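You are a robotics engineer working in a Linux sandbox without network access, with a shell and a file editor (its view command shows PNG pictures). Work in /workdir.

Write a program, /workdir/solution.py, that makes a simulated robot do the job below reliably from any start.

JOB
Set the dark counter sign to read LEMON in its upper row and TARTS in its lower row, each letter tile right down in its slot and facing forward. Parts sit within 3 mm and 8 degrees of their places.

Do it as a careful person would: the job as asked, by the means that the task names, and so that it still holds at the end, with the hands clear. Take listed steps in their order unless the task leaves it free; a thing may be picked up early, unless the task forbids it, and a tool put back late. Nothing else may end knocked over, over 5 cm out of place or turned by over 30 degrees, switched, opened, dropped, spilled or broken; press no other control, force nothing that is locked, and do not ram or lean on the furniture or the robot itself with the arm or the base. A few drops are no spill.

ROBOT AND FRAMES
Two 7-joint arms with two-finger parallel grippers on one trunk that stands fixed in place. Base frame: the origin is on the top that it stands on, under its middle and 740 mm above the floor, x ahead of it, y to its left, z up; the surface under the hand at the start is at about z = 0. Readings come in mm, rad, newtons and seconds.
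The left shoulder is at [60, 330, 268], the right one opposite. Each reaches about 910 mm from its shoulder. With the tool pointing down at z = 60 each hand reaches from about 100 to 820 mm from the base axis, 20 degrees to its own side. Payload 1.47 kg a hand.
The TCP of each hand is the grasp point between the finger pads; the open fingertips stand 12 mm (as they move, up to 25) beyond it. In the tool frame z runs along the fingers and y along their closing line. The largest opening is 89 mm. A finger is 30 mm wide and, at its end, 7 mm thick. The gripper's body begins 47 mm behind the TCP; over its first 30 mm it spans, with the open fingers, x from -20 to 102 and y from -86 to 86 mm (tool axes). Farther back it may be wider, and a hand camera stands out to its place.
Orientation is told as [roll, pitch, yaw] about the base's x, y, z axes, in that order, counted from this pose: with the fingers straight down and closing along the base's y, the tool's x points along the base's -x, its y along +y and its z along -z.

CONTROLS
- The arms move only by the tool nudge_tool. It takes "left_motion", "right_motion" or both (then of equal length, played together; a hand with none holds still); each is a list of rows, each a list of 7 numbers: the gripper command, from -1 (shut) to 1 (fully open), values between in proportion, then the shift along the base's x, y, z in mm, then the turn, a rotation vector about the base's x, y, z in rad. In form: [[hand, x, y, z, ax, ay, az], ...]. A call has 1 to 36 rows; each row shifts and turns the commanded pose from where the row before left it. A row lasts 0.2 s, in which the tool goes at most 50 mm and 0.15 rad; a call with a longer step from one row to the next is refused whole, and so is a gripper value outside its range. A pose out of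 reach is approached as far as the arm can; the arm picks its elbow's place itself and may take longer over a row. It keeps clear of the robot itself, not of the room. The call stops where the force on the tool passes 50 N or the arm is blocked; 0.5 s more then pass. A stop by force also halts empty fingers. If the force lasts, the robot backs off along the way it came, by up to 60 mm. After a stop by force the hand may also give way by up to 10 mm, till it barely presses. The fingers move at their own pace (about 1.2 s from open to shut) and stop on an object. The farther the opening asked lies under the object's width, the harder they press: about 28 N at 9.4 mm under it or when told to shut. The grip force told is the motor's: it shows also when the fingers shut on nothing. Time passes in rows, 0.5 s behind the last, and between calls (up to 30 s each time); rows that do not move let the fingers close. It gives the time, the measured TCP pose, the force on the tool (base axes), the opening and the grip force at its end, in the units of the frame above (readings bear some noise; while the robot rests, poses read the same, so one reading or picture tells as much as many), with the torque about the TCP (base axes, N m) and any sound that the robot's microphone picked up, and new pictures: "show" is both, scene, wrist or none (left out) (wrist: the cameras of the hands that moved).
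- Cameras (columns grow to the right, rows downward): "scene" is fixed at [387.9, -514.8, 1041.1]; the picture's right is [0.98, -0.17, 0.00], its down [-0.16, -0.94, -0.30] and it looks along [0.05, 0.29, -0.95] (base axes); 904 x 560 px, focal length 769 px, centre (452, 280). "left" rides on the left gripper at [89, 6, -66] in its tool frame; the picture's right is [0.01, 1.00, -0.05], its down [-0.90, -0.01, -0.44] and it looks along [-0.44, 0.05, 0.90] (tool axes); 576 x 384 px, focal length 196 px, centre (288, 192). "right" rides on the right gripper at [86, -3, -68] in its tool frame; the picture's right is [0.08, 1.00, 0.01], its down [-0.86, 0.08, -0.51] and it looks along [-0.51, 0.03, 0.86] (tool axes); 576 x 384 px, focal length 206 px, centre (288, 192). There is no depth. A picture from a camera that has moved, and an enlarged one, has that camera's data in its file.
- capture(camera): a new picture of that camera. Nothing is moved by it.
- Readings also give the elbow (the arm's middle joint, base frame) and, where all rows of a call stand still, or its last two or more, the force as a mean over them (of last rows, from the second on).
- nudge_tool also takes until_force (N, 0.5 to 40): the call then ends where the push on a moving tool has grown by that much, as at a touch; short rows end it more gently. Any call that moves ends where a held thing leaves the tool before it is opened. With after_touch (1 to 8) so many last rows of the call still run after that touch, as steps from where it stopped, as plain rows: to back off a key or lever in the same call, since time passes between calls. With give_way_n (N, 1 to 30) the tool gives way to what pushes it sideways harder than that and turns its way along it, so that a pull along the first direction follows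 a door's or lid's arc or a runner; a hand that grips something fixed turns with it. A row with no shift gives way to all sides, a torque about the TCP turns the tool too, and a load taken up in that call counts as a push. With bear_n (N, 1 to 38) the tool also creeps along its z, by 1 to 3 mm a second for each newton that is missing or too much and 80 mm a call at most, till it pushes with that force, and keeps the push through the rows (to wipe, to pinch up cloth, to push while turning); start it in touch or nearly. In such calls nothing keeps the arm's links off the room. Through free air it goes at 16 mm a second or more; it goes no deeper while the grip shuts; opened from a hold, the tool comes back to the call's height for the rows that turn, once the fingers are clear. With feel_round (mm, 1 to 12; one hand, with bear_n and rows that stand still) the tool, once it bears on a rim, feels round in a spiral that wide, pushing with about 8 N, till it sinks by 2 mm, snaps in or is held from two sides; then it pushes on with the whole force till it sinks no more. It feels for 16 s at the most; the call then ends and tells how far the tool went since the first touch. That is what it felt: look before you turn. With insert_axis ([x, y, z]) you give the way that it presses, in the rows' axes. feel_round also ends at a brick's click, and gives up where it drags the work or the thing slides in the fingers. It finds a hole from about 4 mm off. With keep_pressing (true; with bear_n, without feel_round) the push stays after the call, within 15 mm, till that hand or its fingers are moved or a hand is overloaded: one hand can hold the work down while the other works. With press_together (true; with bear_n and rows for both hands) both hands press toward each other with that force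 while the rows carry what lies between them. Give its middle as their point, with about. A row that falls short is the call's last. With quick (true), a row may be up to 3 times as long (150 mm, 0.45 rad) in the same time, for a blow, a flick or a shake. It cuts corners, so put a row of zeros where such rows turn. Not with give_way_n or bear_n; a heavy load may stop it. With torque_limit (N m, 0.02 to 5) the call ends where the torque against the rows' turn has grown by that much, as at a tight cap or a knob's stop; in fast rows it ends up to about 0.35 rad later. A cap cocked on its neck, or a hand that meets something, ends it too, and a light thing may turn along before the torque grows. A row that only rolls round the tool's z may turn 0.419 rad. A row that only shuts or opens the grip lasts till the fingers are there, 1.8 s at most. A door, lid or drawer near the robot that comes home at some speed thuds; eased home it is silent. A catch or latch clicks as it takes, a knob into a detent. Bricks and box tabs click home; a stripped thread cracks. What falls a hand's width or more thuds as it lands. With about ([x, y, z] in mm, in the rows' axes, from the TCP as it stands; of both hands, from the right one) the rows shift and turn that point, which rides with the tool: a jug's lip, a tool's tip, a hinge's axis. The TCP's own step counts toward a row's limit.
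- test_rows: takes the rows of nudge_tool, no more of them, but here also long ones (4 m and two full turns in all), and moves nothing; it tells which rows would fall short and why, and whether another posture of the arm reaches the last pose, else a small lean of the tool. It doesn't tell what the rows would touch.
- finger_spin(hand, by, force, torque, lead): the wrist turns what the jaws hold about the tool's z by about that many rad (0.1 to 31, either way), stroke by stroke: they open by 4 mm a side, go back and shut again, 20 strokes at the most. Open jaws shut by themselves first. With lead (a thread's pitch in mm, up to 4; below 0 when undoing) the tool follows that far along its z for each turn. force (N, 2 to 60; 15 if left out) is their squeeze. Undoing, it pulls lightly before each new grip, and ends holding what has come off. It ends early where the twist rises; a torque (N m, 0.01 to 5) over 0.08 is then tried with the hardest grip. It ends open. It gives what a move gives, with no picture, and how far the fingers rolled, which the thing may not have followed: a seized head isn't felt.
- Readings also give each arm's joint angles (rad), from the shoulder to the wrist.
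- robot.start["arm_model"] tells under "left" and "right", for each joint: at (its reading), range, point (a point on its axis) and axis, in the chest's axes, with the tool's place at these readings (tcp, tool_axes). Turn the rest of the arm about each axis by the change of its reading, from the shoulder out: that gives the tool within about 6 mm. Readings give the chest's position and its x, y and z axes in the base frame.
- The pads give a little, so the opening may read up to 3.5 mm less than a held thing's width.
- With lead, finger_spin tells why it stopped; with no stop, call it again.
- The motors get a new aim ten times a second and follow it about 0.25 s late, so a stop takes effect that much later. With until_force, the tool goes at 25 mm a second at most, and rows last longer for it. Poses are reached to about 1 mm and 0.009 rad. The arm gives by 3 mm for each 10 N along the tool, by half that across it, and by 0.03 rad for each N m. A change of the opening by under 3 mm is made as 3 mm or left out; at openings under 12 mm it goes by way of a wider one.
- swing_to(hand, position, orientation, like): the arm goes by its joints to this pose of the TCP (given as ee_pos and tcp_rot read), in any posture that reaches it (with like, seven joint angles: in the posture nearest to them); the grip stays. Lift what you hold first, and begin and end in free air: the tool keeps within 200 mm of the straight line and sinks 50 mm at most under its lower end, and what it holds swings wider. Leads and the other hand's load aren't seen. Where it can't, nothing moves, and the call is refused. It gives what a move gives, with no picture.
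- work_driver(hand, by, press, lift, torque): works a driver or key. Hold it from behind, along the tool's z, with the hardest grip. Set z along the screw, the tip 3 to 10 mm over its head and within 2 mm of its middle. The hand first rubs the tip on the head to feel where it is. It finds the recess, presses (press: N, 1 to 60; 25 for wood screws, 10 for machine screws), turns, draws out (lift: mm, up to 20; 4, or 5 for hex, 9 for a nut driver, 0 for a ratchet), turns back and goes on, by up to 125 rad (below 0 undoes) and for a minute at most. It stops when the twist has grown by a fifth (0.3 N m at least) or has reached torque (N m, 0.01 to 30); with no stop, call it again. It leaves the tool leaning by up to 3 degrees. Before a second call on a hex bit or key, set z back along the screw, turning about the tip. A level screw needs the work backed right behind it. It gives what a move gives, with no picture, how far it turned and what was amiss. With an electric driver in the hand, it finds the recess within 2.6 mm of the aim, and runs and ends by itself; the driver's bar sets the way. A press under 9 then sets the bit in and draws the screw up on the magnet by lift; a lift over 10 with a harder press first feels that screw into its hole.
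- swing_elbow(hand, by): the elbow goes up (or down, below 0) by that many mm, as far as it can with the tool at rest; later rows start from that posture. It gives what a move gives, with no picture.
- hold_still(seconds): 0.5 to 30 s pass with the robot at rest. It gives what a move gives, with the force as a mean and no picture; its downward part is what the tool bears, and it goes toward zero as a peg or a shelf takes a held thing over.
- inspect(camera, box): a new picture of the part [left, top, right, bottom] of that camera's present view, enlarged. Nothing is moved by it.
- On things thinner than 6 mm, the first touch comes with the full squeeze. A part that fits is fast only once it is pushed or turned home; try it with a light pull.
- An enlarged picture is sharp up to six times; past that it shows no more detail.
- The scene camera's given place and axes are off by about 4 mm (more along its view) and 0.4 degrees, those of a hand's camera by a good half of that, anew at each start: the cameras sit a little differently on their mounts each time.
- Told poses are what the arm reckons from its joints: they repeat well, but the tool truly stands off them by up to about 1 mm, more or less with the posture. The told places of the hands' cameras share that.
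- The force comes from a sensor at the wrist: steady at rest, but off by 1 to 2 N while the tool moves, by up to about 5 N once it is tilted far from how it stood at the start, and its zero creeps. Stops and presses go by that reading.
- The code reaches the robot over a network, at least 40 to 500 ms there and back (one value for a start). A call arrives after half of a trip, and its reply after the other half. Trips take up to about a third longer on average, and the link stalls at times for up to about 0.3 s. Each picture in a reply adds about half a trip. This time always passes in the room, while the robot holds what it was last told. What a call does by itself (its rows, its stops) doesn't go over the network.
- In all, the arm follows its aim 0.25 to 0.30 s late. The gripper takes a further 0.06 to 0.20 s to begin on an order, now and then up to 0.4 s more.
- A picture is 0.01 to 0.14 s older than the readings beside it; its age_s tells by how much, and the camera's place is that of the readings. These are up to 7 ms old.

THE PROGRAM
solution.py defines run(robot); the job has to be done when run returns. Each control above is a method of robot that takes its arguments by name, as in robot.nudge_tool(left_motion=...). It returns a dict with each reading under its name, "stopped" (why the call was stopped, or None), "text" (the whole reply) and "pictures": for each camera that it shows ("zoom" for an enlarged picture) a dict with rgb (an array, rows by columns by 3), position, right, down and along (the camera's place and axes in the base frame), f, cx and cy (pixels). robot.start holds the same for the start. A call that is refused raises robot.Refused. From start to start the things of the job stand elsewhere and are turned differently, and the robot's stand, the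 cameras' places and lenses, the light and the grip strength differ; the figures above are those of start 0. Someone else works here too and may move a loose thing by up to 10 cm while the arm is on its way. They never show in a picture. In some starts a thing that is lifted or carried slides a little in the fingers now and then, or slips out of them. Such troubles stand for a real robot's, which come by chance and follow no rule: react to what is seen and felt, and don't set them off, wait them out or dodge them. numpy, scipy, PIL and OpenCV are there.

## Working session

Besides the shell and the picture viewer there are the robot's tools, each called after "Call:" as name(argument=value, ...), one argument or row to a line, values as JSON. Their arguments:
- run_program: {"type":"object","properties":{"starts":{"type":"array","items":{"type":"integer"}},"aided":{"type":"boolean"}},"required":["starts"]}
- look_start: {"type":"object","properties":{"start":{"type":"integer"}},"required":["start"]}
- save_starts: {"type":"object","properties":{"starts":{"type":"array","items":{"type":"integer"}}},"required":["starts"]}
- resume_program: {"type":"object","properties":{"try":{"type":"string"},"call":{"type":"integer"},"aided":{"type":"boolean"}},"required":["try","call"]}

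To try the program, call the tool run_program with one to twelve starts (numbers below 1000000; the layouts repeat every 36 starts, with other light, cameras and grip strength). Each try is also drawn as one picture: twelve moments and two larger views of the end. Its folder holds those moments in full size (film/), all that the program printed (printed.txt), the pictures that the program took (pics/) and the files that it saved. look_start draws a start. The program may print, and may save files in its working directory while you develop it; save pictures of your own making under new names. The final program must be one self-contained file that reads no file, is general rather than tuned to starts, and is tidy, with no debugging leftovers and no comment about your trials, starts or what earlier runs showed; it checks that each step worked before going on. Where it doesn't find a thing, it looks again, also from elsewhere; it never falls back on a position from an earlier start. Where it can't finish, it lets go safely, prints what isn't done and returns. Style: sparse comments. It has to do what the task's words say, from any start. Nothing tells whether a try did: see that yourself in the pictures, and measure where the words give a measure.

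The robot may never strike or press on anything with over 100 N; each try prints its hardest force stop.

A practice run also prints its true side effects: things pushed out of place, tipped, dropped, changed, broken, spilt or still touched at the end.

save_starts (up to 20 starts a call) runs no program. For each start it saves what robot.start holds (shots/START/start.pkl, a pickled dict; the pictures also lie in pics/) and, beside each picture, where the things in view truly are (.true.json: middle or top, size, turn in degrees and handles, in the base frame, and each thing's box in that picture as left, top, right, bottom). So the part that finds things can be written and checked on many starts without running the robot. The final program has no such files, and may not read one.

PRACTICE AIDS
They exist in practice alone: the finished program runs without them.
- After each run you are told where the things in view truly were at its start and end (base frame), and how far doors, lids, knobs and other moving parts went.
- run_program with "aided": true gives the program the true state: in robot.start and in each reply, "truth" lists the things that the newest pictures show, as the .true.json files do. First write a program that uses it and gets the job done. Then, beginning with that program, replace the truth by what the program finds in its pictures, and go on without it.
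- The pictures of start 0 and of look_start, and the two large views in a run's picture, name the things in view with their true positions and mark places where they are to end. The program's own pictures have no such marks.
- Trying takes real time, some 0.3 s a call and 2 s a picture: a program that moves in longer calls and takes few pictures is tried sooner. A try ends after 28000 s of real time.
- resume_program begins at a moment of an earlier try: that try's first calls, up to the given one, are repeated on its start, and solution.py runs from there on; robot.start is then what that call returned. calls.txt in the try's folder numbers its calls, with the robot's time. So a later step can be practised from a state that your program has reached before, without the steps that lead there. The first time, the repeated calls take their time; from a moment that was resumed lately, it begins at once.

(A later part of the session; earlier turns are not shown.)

View /workdir/view/a.png

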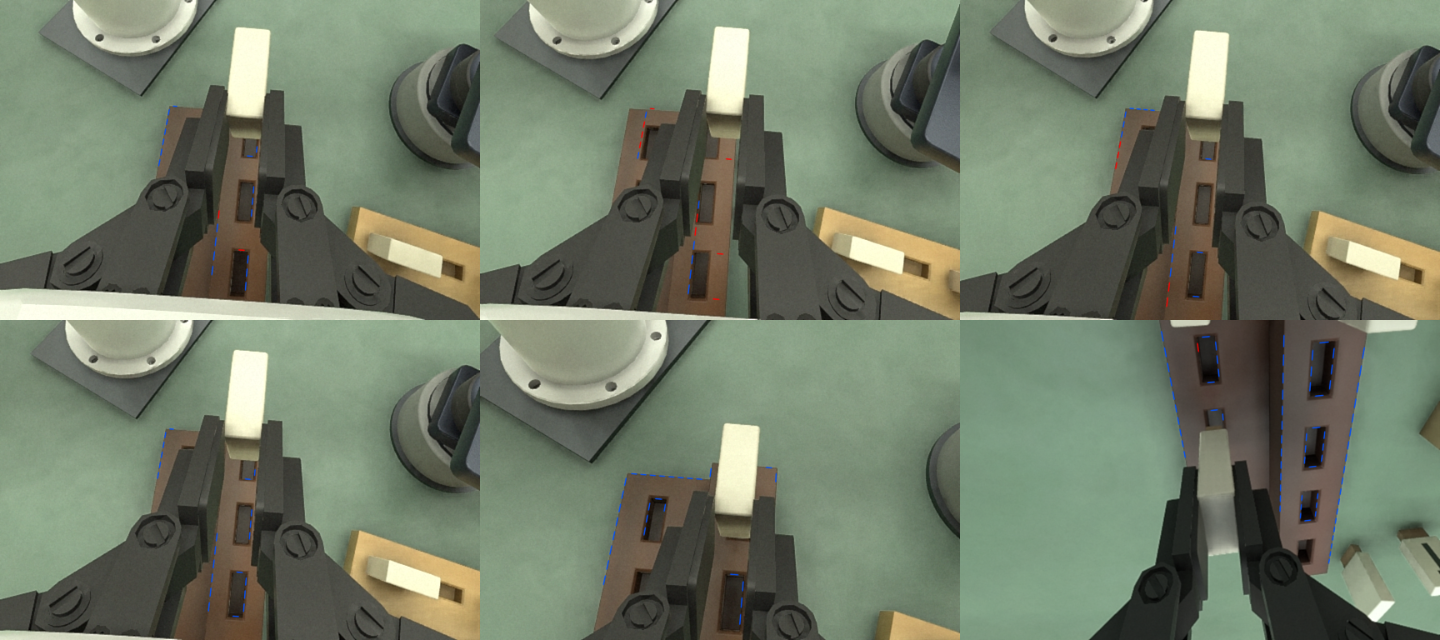

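```bash
cd /workdir && wc -l src/*.py && cat src/d_fit.py
```

```text
   122 src/a_geometry.py
   170 src/b_arm.py
   206 src/c_view.py
   249 src/d_fit.py
   284 src/e_things.py
   400 src/f_rig.py
   283 src/g_scene.py
   283 src/h_look.py
   189 src/i_plan.py
   341 src/j_job.py
  2527 total


# ---------------------------------------------------------------- shapes and their fit to pictures

# Proportions of the set at scale 1; the scale itself is measured on the sign.
TILE_HALF = np.array([18.0, 7.0, 22.0])
TANG_HALF = np.array([13.0, 4.5, 6.0])
TILE_FOOT = TILE_HALF[2] + 2 * TANG_HALF[2]
TILE_SPANS = 2 * (TILE_HALF + TANG_HALF * Z)
TILE_ROUNDING, TANG_ROUNDING = 1.0, 1.5
SLOT_PITCH, SLOT_DEPTH = 46.0, 11.5
SLOT_HALF = np.array([13.5, 5.0])
SLOT_CHAMFER = 0.8
RACK_HALF_DEPTH, RACK_END, RACK_STEP, RACK_FEET = 48.0, 6.0, 10.2, 1.0
ROW_PLACES = ((29.0, 54.0), (-25.0, 24.0))
FINGER_STEPS = np.array([(16.0, 2.6, 6.9, 3.2, 12.0), (7.9, 9.9, 13.9, 12.1, 20.0)])


def edge(a, b, normal_1, normal_2, rounding=0.0, piece=6.0, trim=1.5):
    """Short pieces of an edge: rows of (middle, half extent, both face normals, rounding)."""
    a, b = np.asarray(a, float), np.asarray(b, float)
    a, b = a + trim * unit(b - a), b - trim * unit(b - a)
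    count = max(1, round(norm(b - a) / piece))
    return [np.r_[a + (b - a) * (k + 0.5) / count, (b - a) / count / 2, normal_1, normal_2, rounding]
            for k in range(count)]


def box_edges(centre, half, rounding):
    rows = []
    for i, j, k in ((0, 1, 2), (1, 2, 0), (2, 0, 1)):
        for s, t in grid((-1, 1), (-1, 1)):
            n1, n2, along = s * np.eye(3)[j], t * np.eye(3)[k], np.eye(3)[i] * half
            middle = centre + (n1 + n2) * half
            rows += edge(middle - along, middle + along, n1, n2, rounding, piece=4.0)
    return rows


def tile_edges():
    tang = np.array(box_edges((0, 0, TANG_HALF[2] - TILE_FOOT), TANG_HALF, 0.0))
    tang[tang[:, 2] < 0.1 - TILE_FOOT, 12] = TANG_ROUNDING
    return np.vstack([box_edges(np.zeros(3), TILE_HALF, TILE_ROUNDING), tang[tang[:, 2] < -TILE_HALF[2] - 1]])


def rack_edges(columns):
    end = X * (columns * SLOT_PITCH / 2 + RACK_END)
    (_, high), (_, low) = ROW_PLACES
    profile = np.array([(0, -RACK_HALF_DEPTH, RACK_FEET), (0, -RACK_HALF_DEPTH, low), (0, RACK_STEP, low),
                        (0, RACK_STEP, high), (0, RACK_HALF_DEPTH, high), (0, RACK_HALF_DEPTH, RACK_FEET)])
    faces = (-Y, Z, -Y, Z, Y, -Z)
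    rows = []
    for k, point in enumerate(profile):
        if k != 2:
            rows += edge(point - end, point + end, faces[k - 1], faces[k], piece=9.0)
        for side in (-1, 1):
            rows += edge(point + side * end, profile[(k + 1) % 6] + side * end, side * X, faces[k])
    for (y, z), column in itertools.product(ROW_PLACES, range(columns)):
        mouth = np.array([(column - (columns - 1) / 2) * SLOT_PITCH, y, z - SLOT_CHAMFER])
        for out, along in ((X, Y), (-X, Y), (Y, X), (-Y, X)):
            half = np.r_[SLOT_HALF, 0]
            rows += edge(mouth + (out - along) * half, mouth + (out + along) * half, unit(Z - out), -out, piece=8.0)
    return np.array(rows)


def finger_edges(width):
    rows = []
    for side, (x, inner, outer, back, length) in itertools.product((-1, 1), FINGER_STEPS):
        corner = np.array([x, side * (width / 2 + outer), tip_reach(width) - back])
        rows += edge(corner, corner + side * (inner - outer) * Y, X, Z, piece=0.8, trim=0.7)
        rows += edge(corner, corner - length * Z, X, side * Y, piece=2.5, trim=1.5)
    return np.array(rows)


class Outline:
    """The edges of one thing that one picture should show, and where they are found in it."""

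    def __init__(self, view, thing, others=(), behind_robot=True):
        self.view, self.thing = view, thing
        edges = thing.edges
        to_eye = unit(apply(inverse(thing.pose), [view.eye]) / thing.scale - edges[:, :3])
        facing = np.sort([np.sum(to_eye * edges[:, 6:9], 1), np.sum(to_eye * edges[:, 9:12], 1)], axis=0)
        outward = edges[:, 6:9] + edges[:, 9:12]
        grazed = unit(np.cross(to_eye, edges[:, 3:6]))
        grazed *= np.sign(np.sum(grazed * outward, 1))[:, None]
        rim = facing[0] < 0
        points = edges[:, :3] + edges[:, 12:] * (np.where(rim[:, None], grazed, unit(outward)) - outward)
        shown = (facing[1] > 0.05) & (rim | (facing[0] > 0.07))
        for end in (-1, 1):
            ends = self._placed(edges[:, :3] + end * edges[:, 3:6] + 2.5 * to_eye + 0.1 * outward)
            shown &= view.within(view.project(ends), 3) & ~hidden(view.eye, ends, thing.solids())
            shown &= ~hidden(view.eye, ends, others, 0.7)
            if behind_robot:
                shown &= ~view.behind_robot(ends)
        self.points, self.extents, self.rim = points[shown], edges[shown, 3:6], rim[shown]
        self.zoom = view.f / np.maximum((self._placed(self.points) - view.eye) @ view.pose[:3, 2], 20)
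        self.found = self.normals = self.weights = None

    def _placed(self, points):
        return apply(self.thing.pose, points * self.thing.scale)

    def pixels(self):
        return self.view.project(self._placed(self.points))

    def profiles(self, reach, steps):
        """Edge strength across each piece, at offsets (pixels) of up to reach mm."""
        middle = self.pixels()
        along = self.view.project(self._placed(self.points + self.extents)) - middle
        self.normals = unit(along[:, ::-1] * (-1, 1))
        spacing = np.maximum(reach * self.zoom, 3.0) / steps
        offsets = spacing[:, None] * np.arange(-steps - 1, steps + 2)
        spots = (middle[:, None, None] + offsets[:, :, None, None] * self.normals[:, None, None]
                 + np.linspace(-1, 1, 7)[:, None] * along[:, None, None])
        colours = self.view.contrasts(spots).mean(2)
        return offsets[:, 1:-1], norm(colours[:, 2:] - colours[:, :-2]) / np.minimum(2 * spacing, 2.5)[:, None]

    def search(self, reach):
        offsets, strength = self.profiles(reach, int(np.clip(2 * reach * self.zoom.max(), 8, 40)))
        before, at, after = strength[:, :-2], strength[:, 1:-1], strength[:, 2:]
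        nearness = np.exp(-1.5 * np.square(offsets[:, 1:-1] / offsets[:, -1:]))
        merit = ((at >= before) & (at > after)) * np.sqrt(at) * nearness
        rows, best = np.arange(len(at)), merit.argmax(1)
        before, at, after = before[rows, best], at[rows, best], after[rows, best]
        between = np.clip((after - before) / np.maximum(4 * at - 2 * before - 2 * after, 1e-6), -1, 1)
        offset = offsets[rows, best + 1] + between * (offsets[:, 1] - offsets[:, 0])
        self.found = self.pixels() + offset[:, None] * self.normals
        self.weights = ramp(at, 0.012, 0.05) * (merit.max(1) > 0)

    def misses(self):
        """Distances in mm between the edges and their finds."""
        return np.sum((self.pixels() - self.found) * self.normals, 1) / self.zoom

    def spread(self):
        return np.hypot(np.where(self.rim, 0.12, 0.25), 0.35 / self.zoom)

    def hits(self):
        """Which edges are found in their place."""
        return (self.weights > 0.1) & (np.abs(self.misses()) < 0.2 + 2.5 * self.spread())


class Unknown:
    """Some values to be fitted: how far off each may be, and how a change of them is made."""

    def __init__(self, doubts, change, so_far=0.0):
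        self.doubts, self.change = np.array(doubts, float), change
        self.total = np.zeros(len(self.doubts)) + so_far


def freedom(thing, doubts, axes=np.eye(3)):
    """Lets a thing shift along and turn about the axes: six doubts, zero where it cannot."""
    free = np.flatnonzero(doubts)

    def change(values):
        step = np.zeros(6)
        step[free] = values
        thing.pose = frame(thing.pose[:3, 3] + axes @ step[:3], turn(axes @ step[3:]) @ thing.pose[:3, :3])

    return Unknown(np.array(doubts)[free], change)


def resizing(thing, doubt):
    def change(values):
        thing.scale += values[0]

    return Unknown([doubt], change)


def mounting(camera):
    def change(values):
        camera.error = camera.error + values

    return Unknown((2.5, 2.5, 4.5, 0.004, 0.004, 0.004), change, camera.error)


def wobble(view):
    """The arm's own error at the place where one picture was taken."""
    def change(values):
        view.error = view.error + values

    return Unknown((0.5, 0.5, 0.5, 5e-4, 5e-4, 5e-4), change, view.error)


SLIDING = (10, 10, 0, 0, 0, 0.3)


def solve(outlines, unknowns, reach):
    """One step of the unknowns that lays the edges on their finds; finds beyond the reach count little."""
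    doubts = np.concatenate([u.doubts for u in unknowns])
    spread = np.concatenate([o.spread() for o in outlines])
    found = np.concatenate([o.weights for o in outlines]) / spread ** 2
    misses = np.concatenate([o.misses() for o in outlines])
    columns = []
    for unknown in unknowns:
        for step in np.diag(unknown.doubts * 1e-3):
            unknown.change(step)
            columns.append((np.concatenate([o.misses() for o in outlines]) - misses) * 1e3)
            unknown.change(-step)
    J, total = np.array(columns).T, np.concatenate([u.total for u in unknowns]) / doubts
    step = np.zeros(len(doubts))
    for tolerance in np.geomspace(reach, reach / 8, 6):
        weights = found / (1 + np.square((misses + J @ step) / np.hypot(tolerance, 1.5 * spread))) ** 2
        step = -np.linalg.solve((J.T * weights) @ J + np.eye(len(step)), (J.T * weights) @ misses + total)
    parts = np.split(step * doubts, np.cumsum([len(u.doubts) for u in unknowns]))
    for unknown, part in zip(unknowns, parts):
        unknown.change(part)
        unknown.total += part


def fit(make_outlines, unknowns, reaches):
    """Moves the unknowns until the edges lie on those in the pictures; gives the last outlines."""
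    outlines = []
    for reach in reaches:
        outlines = [o for o in make_outlines() if len(o.points) >= 4]
        if not outlines:
            break
        for outline in outlines:
            outline.search(reach)
        solve(outlines, unknowns, reach)
    return outlines


def tally(outlines):
    """The share of the edges that were found in their place, and how many were in sight."""
    count = sum(len(o.points) for o in outlines)
    return sum(o.hits().sum() for o in outlines) / max(count, 1), count


def rack_match(outlines):
    """The lesser share of hits among a rack's lengthwise edges and among its others."""
    if tally(outlines)[1] <= 20:
        return 0.0
    hits = np.concatenate([o.hits() for o in outlines])
    lengthwise = np.concatenate([np.abs(unit(o.extents)[:, 0]) > 0.9 for o in outlines])
    return min((hits[part].sum() + 1) / (part.sum() + 1) for part in (lengthwise, ~lengthwise))


class Fingers:
    """The fingers as one picture saw them: they tie its camera to the tool."""
    scale = 1.0

    def __init__(self, view, width):
        self.view, self.pose, self.edges = view, view.tool, finger_edges(width)

    def solids(self):
        return []

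    def contrast(self, shifts):
        """For each shift in the tool's frame, how well the edges part the dark fingers from what lies behind."""
        inside, outside = (sample(self.view.colours, self.view.project(apply(self.pose, points + shifts[:, None])))
                           for points in self.edges[:, :3] + np.multiply.outer((-1.2, 1.2), self.edges[:, 9:12]))
        return np.clip(outside - inside, 0, 0.8)[..., 2].sum(1)
```

```bash
cd /workdir && cat src/g_scene.py
```

```text
# ---------------------------------------------------------------- finding the things

CELL = 4.0
TALL = 205.0


def evidence(views, points, solids=()):
    """Shares of the materials on the sight lines through the points; one good sight of the counter counts fully."""
    total = sum(v.materials(points) * v.worth(points, solids)[:, None] for v in views)
    seen = total[:, SEEN] + 0.003
    return np.c_[ramp(total[:, COUNTER] / np.minimum(seen, 1.5), 0.1, 0.6), total[:, PALE:SEEN] / seen[:, None]]


def best_views(views, points, solids, count):
    worth = [v.worth(points, solids).mean() for v in views]
    return [views[k] for k in np.argsort(worth)[::-1][:count] if worth[k] > 0.1 * max(worth)]


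def skin(centre, half, spacing):
    """Points spread over a box's faces, and the area (along the normal) that each stands for."""
    counts = np.maximum(np.rint(2 * half / spacing), 1)
    points, areas = [], []
    for k in range(3):
        part = grid(*[(-1, 1) if i == k else (2 * np.arange(n) + 1) / n - 1 for i, n in enumerate(counts)])
        points.append(centre + part * half)
        areas.append(np.tile(np.eye(3)[k] * 4 * half.prod() / half[k] / len(part), (len(part), 1)))
    return np.vstack(points), np.vstack(areas)


class Silhouettes:
    """Rates poses of a tile near a point by how they cover what is pale there and is not yet explained."""
    PARTS = (skin(np.zeros(3), TILE_HALF, 7.0), skin((TANG_HALF[2] - TILE_FOOT) * Z, TANG_HALF, 7.0))
    OFFSETS = np.linspace(-66, 66, 67)

    def __init__(self, views, point, scene):
        self.point, self.scene, self.patches = point, scene, []
        for view in views:
            sight = frame(view.eye, Rotation.align_vectors([point - view.eye], [Z])[0].as_matrix())
            reach = norm(point - view.eye)
            gains = scene.tile_gains(view, apply(sight, grid(self.OFFSETS, self.OFFSETS, [reach])[:, [1, 0, 2]]))
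            self.patches.append((sight, reach, gains.reshape(2, len(self.OFFSETS), -1)))

    def rate(self, poses):
        gained, covered = 0, 0
        for sight, reach, gains in self.patches:
            local = inverse(sight) @ poses
            for (points, areas), gain in zip(self.PARTS, gains):
                spots = apply(local, points * self.scene.scale)
                pixels = (reach * spots[..., :2] / spots[..., 2:] - self.OFFSETS[0]) / np.diff(self.OFFSETS)[0]
                shown = np.abs(local[:, 2, :3] @ areas.T)
                said = sample(gain, pixels)
                gained, covered = gained + np.sum(shown * said, 1), covered + np.sum(shown * (0.2 + 0.8 * (said != 0)), 1)
        return gained, gained / covered

    def climb(self, poses, free, random):
        for size in np.geomspace(1, 0.08, 8):
            best = poses[np.argsort(-self.rate(poses)[0])[:10]]
            steps = random.normal(size=(12, len(best), 6)) * free * size * (5, 5, 5, 0.3, 0.3, 0.3)
            turns = turn(steps[..., 3:].reshape(-1, 3)).reshape(12, -1, 3, 3)
            poses = np.vstack([best, *frame(best[:, :3, 3] + steps[..., :3], turns @ best[:, :3, :3])])
        gained, share = self.rate(poses)
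        return gained.max(), share[gained.argmax()], poses[gained.argmax()]

    def guesses(self, random):
        """The best pose for each way of resting, and the best pose of any kind: (gain, share, pose), best first."""
        found = []
        yaws = turn(np.outer(np.linspace(0, 2 * np.pi, 240), Z))
        for axes, height in RESTS:
            places = self.point + random.normal(0, 6, (len(yaws), 3))
            places[:, 2] = self.scene.level + height * self.scene.scale
            found.append(self.climb(frame(places, yaws @ axes), np.array([1, 1, 0, 0, 0, 1]), random))
        if max(found, key=lambda f: f[0])[1] < 0.7:
            turns = Rotation.from_quat(random.normal(size=(900, 4))).as_matrix()
            gain, share, pose = self.climb(frame(self.point + random.normal(0, 4, (900, 3)), turns), 1, random)
            found.append((0.85 * gain, share, pose))
        return sorted(found, key=lambda f: -f[0])


class Scene:
    def __init__(self):
        self.level, self.scale, self.measured = -5.0, 0.97, False
        self.counter = self.sign = self.card = None
        self.blocks, self.tiles, self.clutter, self.views, self.body = [], [], [], [], []
        self.random = np.random.default_rng(0)

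    def racks(self):
        return [rack for rack in (self.sign, *self.blocks) if rack]

    def solids(self, *but):
        return [s for thing in (self.card, *self.racks(), *self.tiles) if thing and thing not in but
                for s in thing.solids()]

    def tall_solids(self):
        return (self.card.solids() if self.card else []) + self.clutter + self.counter.neighbours()

    def obstacles(self, *but):
        return self.solids(self.card, *but) + self.tall_solids()

    def bare(self, eye, points):
        """Whether nothing but the counter should be seen at these points of its plane."""
        if self.counter is None:
            return np.ones(len(points), bool)
        return (self.counter.inset(points) > 15) & ~hidden(eye, points, self.solids(), 8)

    def tile_in(self, seat):
        return next((tile for tile in self.tiles if tile.seat == seat), None)

    def refit(self, thing, views, unknowns, reaches):
        others = self.solids(thing)
        return tally(fit(lambda: [Outline(view, thing, others) for view in views], unknowns, reaches))

    def refit_rack(self, rack, view):
        """Fits a rack and the tiles in it to one picture; whether it still stands about where it stood."""
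        tiles = [tile for tile in self.tiles if tile.seat and tile.seat.rack is rack]
        others = {thing: self.solids(thing) for thing in (rack, *(tile for tile in tiles if not tile.proud))}
        before = shifted(rack.pose, (self.level - rack.pose[2, 3]) * Z)
        sliding, best = freedom(rack, (3, 3, 0.3, 0, 0, 0.03)), (0.55, before)

        def change(values=0.0):
            sliding.change(values)
            for tile in tiles:
                tile.reseat()

        for aside, coarse in ((0, ()), (0, (14, 10, 7)), (-9, (7,)), (9, (7,))):
            rack.pose = before @ frame(aside * X)
            change()
            outlines = fit(lambda: [Outline(view, thing, rest) for thing, rest in others.items()],
                           [Unknown(sliding.doubts, change)], (*coarse, 5, 3, 2, 1.2, 0.8))
            moved = ramp(norm((rack.pose - before)[:3, 3]), 3, 7)
            best = max(best, (rack_match(outlines) - 0.17 * moved, rack.pose), key=lambda fitted: fitted[0])
            if best[0] > 0.8:
                break
        rack.pose = best[1]
        change()
        DEBUG.append(("rack", round(best[0], 2), tally(outlines)[1], (rack.pose - before)[:3, 3].round(1), round(57.3 * angle_between(rack.pose, before), 1)))
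        return best[1] is not before

    def newcomers(self, view, point):
        """Area in square mm near the point where the counter was bare and now is not."""
        spots = grid(*[np.arange(-100, 101, CELL)] * 2, [0])
        around = norm(spots) < 100
        spots += (point[0], point[1], self.level)
        sight = view.materials(spots)
        covered = around & (sight[:, SEEN] > 0.99) & (sight[:, PALE:SEEN].sum(1) > 0.7) & self.bare(view.eye, spots)
        covered &= ~hidden(view.eye, spots, self.clutter + self.body, 15) & (evidence(self.views, spots)[:, COUNTER] > 0.9)
        return ndimage.binary_opening(covered.reshape(51, 51)).sum() * CELL ** 2

    def cells(self):
        """A grid over the counter, and where in it the counter was not seen."""
        xs, ys = (np.arange(low, high, CELL) for low, high in zip(self.counter.low, self.counter.high))
        cells = apply(self.counter.pose, grid(xs, ys, [self.level]))
        taken = evidence(self.views, cells + 10 * Z)[:, COUNTER] < 0.6
        return cells.reshape(len(xs), len(ys), 3), taken.reshape(len(xs), len(ys))

    def find_stands(self):
        """Finds the card, the sign and the blocks."""
        self.sign, self.card, self.blocks, self.tiles = None, None, [], []
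        cells, taken = self.cells()
        near, layers = ndimage.binary_dilation(taken, iterations=6), {}

        def layer(height):
            if height not in layers:
                layers[height] = np.tile(np.float32([1, 0, 0, 0]), taken.shape + (1,))
                layers[height][near] = evidence(self.views, cells[near] + height * Z)
            return layers[height]

        def find(thing):
            vacant = (distance_to(self.solids() + self.body, cells + 0.5 * Z) > 0) & (self.counter.inset(cells) > 20)
            spots = np.argwhere((ndimage.distance_transform_edt(taken & vacant) > 22 / CELL)[::2, ::2]) * 2
            yaws = turn(np.outer(np.radians(np.arange(0, 360, 4)), Z))
            scores = np.zeros((len(yaws), len(spots)))
            for probe in thing.probes():
                shifts = np.rint((yaws @ probe[:3])[:, :2] * thing.scale / CELL).astype(int)
                at = np.clip(spots + shifts[:, None], 0, np.array(taken.shape) - 1)
                said = layer(round(probe[2] * thing.scale)) @ probe[3:]
                scores += np.where(vacant, said, np.minimum(said, 0))[at[..., 0], at[..., 1]]
            if not scores.size or scores.max() < 0.85:
                return None
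            yaw, spot = np.unravel_index(scores.argmax(), scores.shape)
            thing.score = scores.max()
            return self._settle(thing, frame(cells[tuple(spots[spot])], self.counter.pose[:3, :3] @ yaws[yaw]))

        self.card = find(Card())
        self.sign = find(Rack(self.scale, len(WORDS[0])))
        while len(self.blocks) < 4 and (block := find(Rack(self.scale, 4))):
            self.blocks.append(block)

    def views_of(self, thing):
        """The best wide pictures of each half of the thing."""
        points = thing.edges[::3, :3]
        halves = (apply(thing.pose, points[side * points[:, 0] > 0]) for side in (-1, 1))
        return list(dict.fromkeys(v for half in halves for v in best_views(self.views, half, self.solids(thing), 4)))

    def _settle(self, thing, rough):
        thing.pose, results = rough, []
        views = self.views_of(thing)
        for thing.pose, thing.scale in thing.variants(rough):
            unknowns = [freedom(thing, SLIDING)]
            if isinstance(thing, Card) or not self.measured:
                unknowns.append(resizing(thing, 0.05))
            match, _ = self.refit(thing, views, unknowns, (14, 10, 7, 5, 3, 2))
            results.append((match, thing.pose, thing.scale))
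        match, thing.pose, thing.scale = max(results, key=lambda r: r[0])
        thing.matches = [r[0] for r in results]
        return thing if match > 0.3 else None

    def tile_gains(self, view, points):
        """What the view says for a further tile's body, and for its tang, on the sight lines through the points."""
        beyond = view.eye + (points - view.eye) * (view.eye[2] - self.level) / np.maximum(view.eye[2] - points[:, 2:], 1)
        counter, pale, wood, dark, seen = view.materials(points).T
        new = ~hidden(view.eye, beyond, self.solids(*self.racks()), 1.5) & (self.counter.inset(beyond) > 10)
        on_wood = hidden(view.eye, beyond, self.solids(self.card, *self.tiles), 1.5)
        body = (pale + 0.3 * (seen - counter - pale - wood - dark)) * new - counter - 0.8 * (wood + dark)
        tang = (wood + dark + 0.3 * pale) * new * ~on_wood - counter - 0.5 * pale
        return np.float32([body, tang]) * ~hidden(view.eye, points + 25 * unit(view.eye - points), self.solids())

    def find_tiles(self):
        self.tiles = []
        crest = self.scale * grid(np.linspace(-12, 12, 5), [0], (17, 20))
        for seat in (seat for rack in self.racks() for seat in rack.seats()):
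            free, pale, wood, dark = evidence(self.views, apply(seat.pose, crest), self.solids(*self.tiles)).mean(0)
            if pale > 2 * (wood + dark) and free < 0.7:
                self.tiles.append(Tile(seat.pose, self.scale, seat))
        cells, taken = self.cells()
        near = ndimage.binary_dilation(taken, iterations=4) & (self.counter.inset(cells) > 15)
        points = cells[near][:, None] + np.arange(5, 115, 6)[:, None] * Z
        free, pale, wood, dark = evidence(self.views, points.reshape(-1, 3)).T
        filled = np.zeros(taken.shape + points.shape[1:2], np.float32)
        filled[near] = ((1 - free) * ramp(pale - 2 * (wood + dark), 0.3, 0.6)).reshape(len(points), -1)
        filled[near] *= distance_to(self.solids() + self.body, points) > 5
        likely = filled[near] > 0.2
        worth = np.array([view.worth(points[likely], self.solids()) for view in self.views])
        gains = np.array([self.tile_gains(view, points[likely])[0] for view in self.views])
        likely[likely] = np.sum(worth * gains, 0) > 0.3 * worth.sum(0) + 0.02
        filled[near] *= likely
        for _ in range(25):
            bulk = ndimage.gaussian_filter(filled, (2, 2, 1.3), mode="constant")[near]
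            if bulk.max() < 0.08:
                break
            point = points[np.unravel_index(bulk.argmax(), bulk.shape)]
            tile = self.tile_at(point)
            if tile:
                self.tiles.append(tile)
            filled[near] *= (norm(points - point) > 22) & (distance_to(tile.solids() if tile else [], points) > 6)

    def tile_at(self, point, close_ups=()):
        """The loose tile that the pictures show near the point, if any."""
        views = best_views(self.views, point[None] + 15 * Z, self.solids(), 6 - len(close_ups)) + list(close_ups)
        if len(views) < 2:
            return None
        guesses = Silhouettes(views, point, self).guesses(self.random)
        rated = []
        for gain, share, pose in guesses:
            tile = Tile(pose, self.scale)
            if share > 0.3 and gain > max(0.6 * guesses[0][0], 220 * len(views)):
                match, _ = self.refit(tile, close_ups or views, [tile.freedom()], (4, 3, 2, 1.2))
                if match + share > 0.95 and distance_to(self.solids(), tile.bounds(-4)).min() > 0:
                    rated.append((match + 0.5 * gain / guesses[0][0] + 0.05 * tile.pose[2, 2], tile))
        DEBUG.append((point, [(round(g), round(s, 2)) for g, s, _ in guesses], np.round([r[0] for r in rated], 2)))
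        return max(rated, key=lambda r: r[0])[1] if rated else None

    def find_clutter(self):
        """Whatever is large and unknown, or was not seen, counts as tall; a glass jar shows by its lid."""
        cells, known = self.cells()[0][::2, ::2], self.solids() + self.body
        points = cells + np.array([0.5, 50, 165])[:, None, None, None] * Z
        total = sum(v.materials(points) * v.worth(points, known)[..., None] for v in self.views)
        seen, apart = total[..., SEEN], distance_to(known, points[0])
        taken = total[..., COUNTER] < np.minimum(0.5 * seen, 1)
        lid = total[2, ..., WOOD] + total[2, ..., DARK] > 0.6 * seen[2] + 0.002
        lid &= ndimage.binary_dilation(taken[1] & (apart > 10), iterations=4)
        strange = np.where(seen[0] > 0.005, taken[0], apart > 70)
        strange = (strange | lid) & (self.counter.inset(cells) > 25) & (apart > 10)
        depth = 2 * CELL * ndimage.distance_transform_edt(strange)
        self.clutter = []
        while depth.max() > 26:
            radius, middle = max(depth.max(), 45) + 20, cells[np.unravel_index(depth.argmax(), depth.shape)]
            self.clutter.append(box(frame(middle), (-radius, -radius, 0), (radius, radius, TALL), radius))
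            depth[norm(cells - middle) + depth < radius + 10] = 0


DEBUG = []
```

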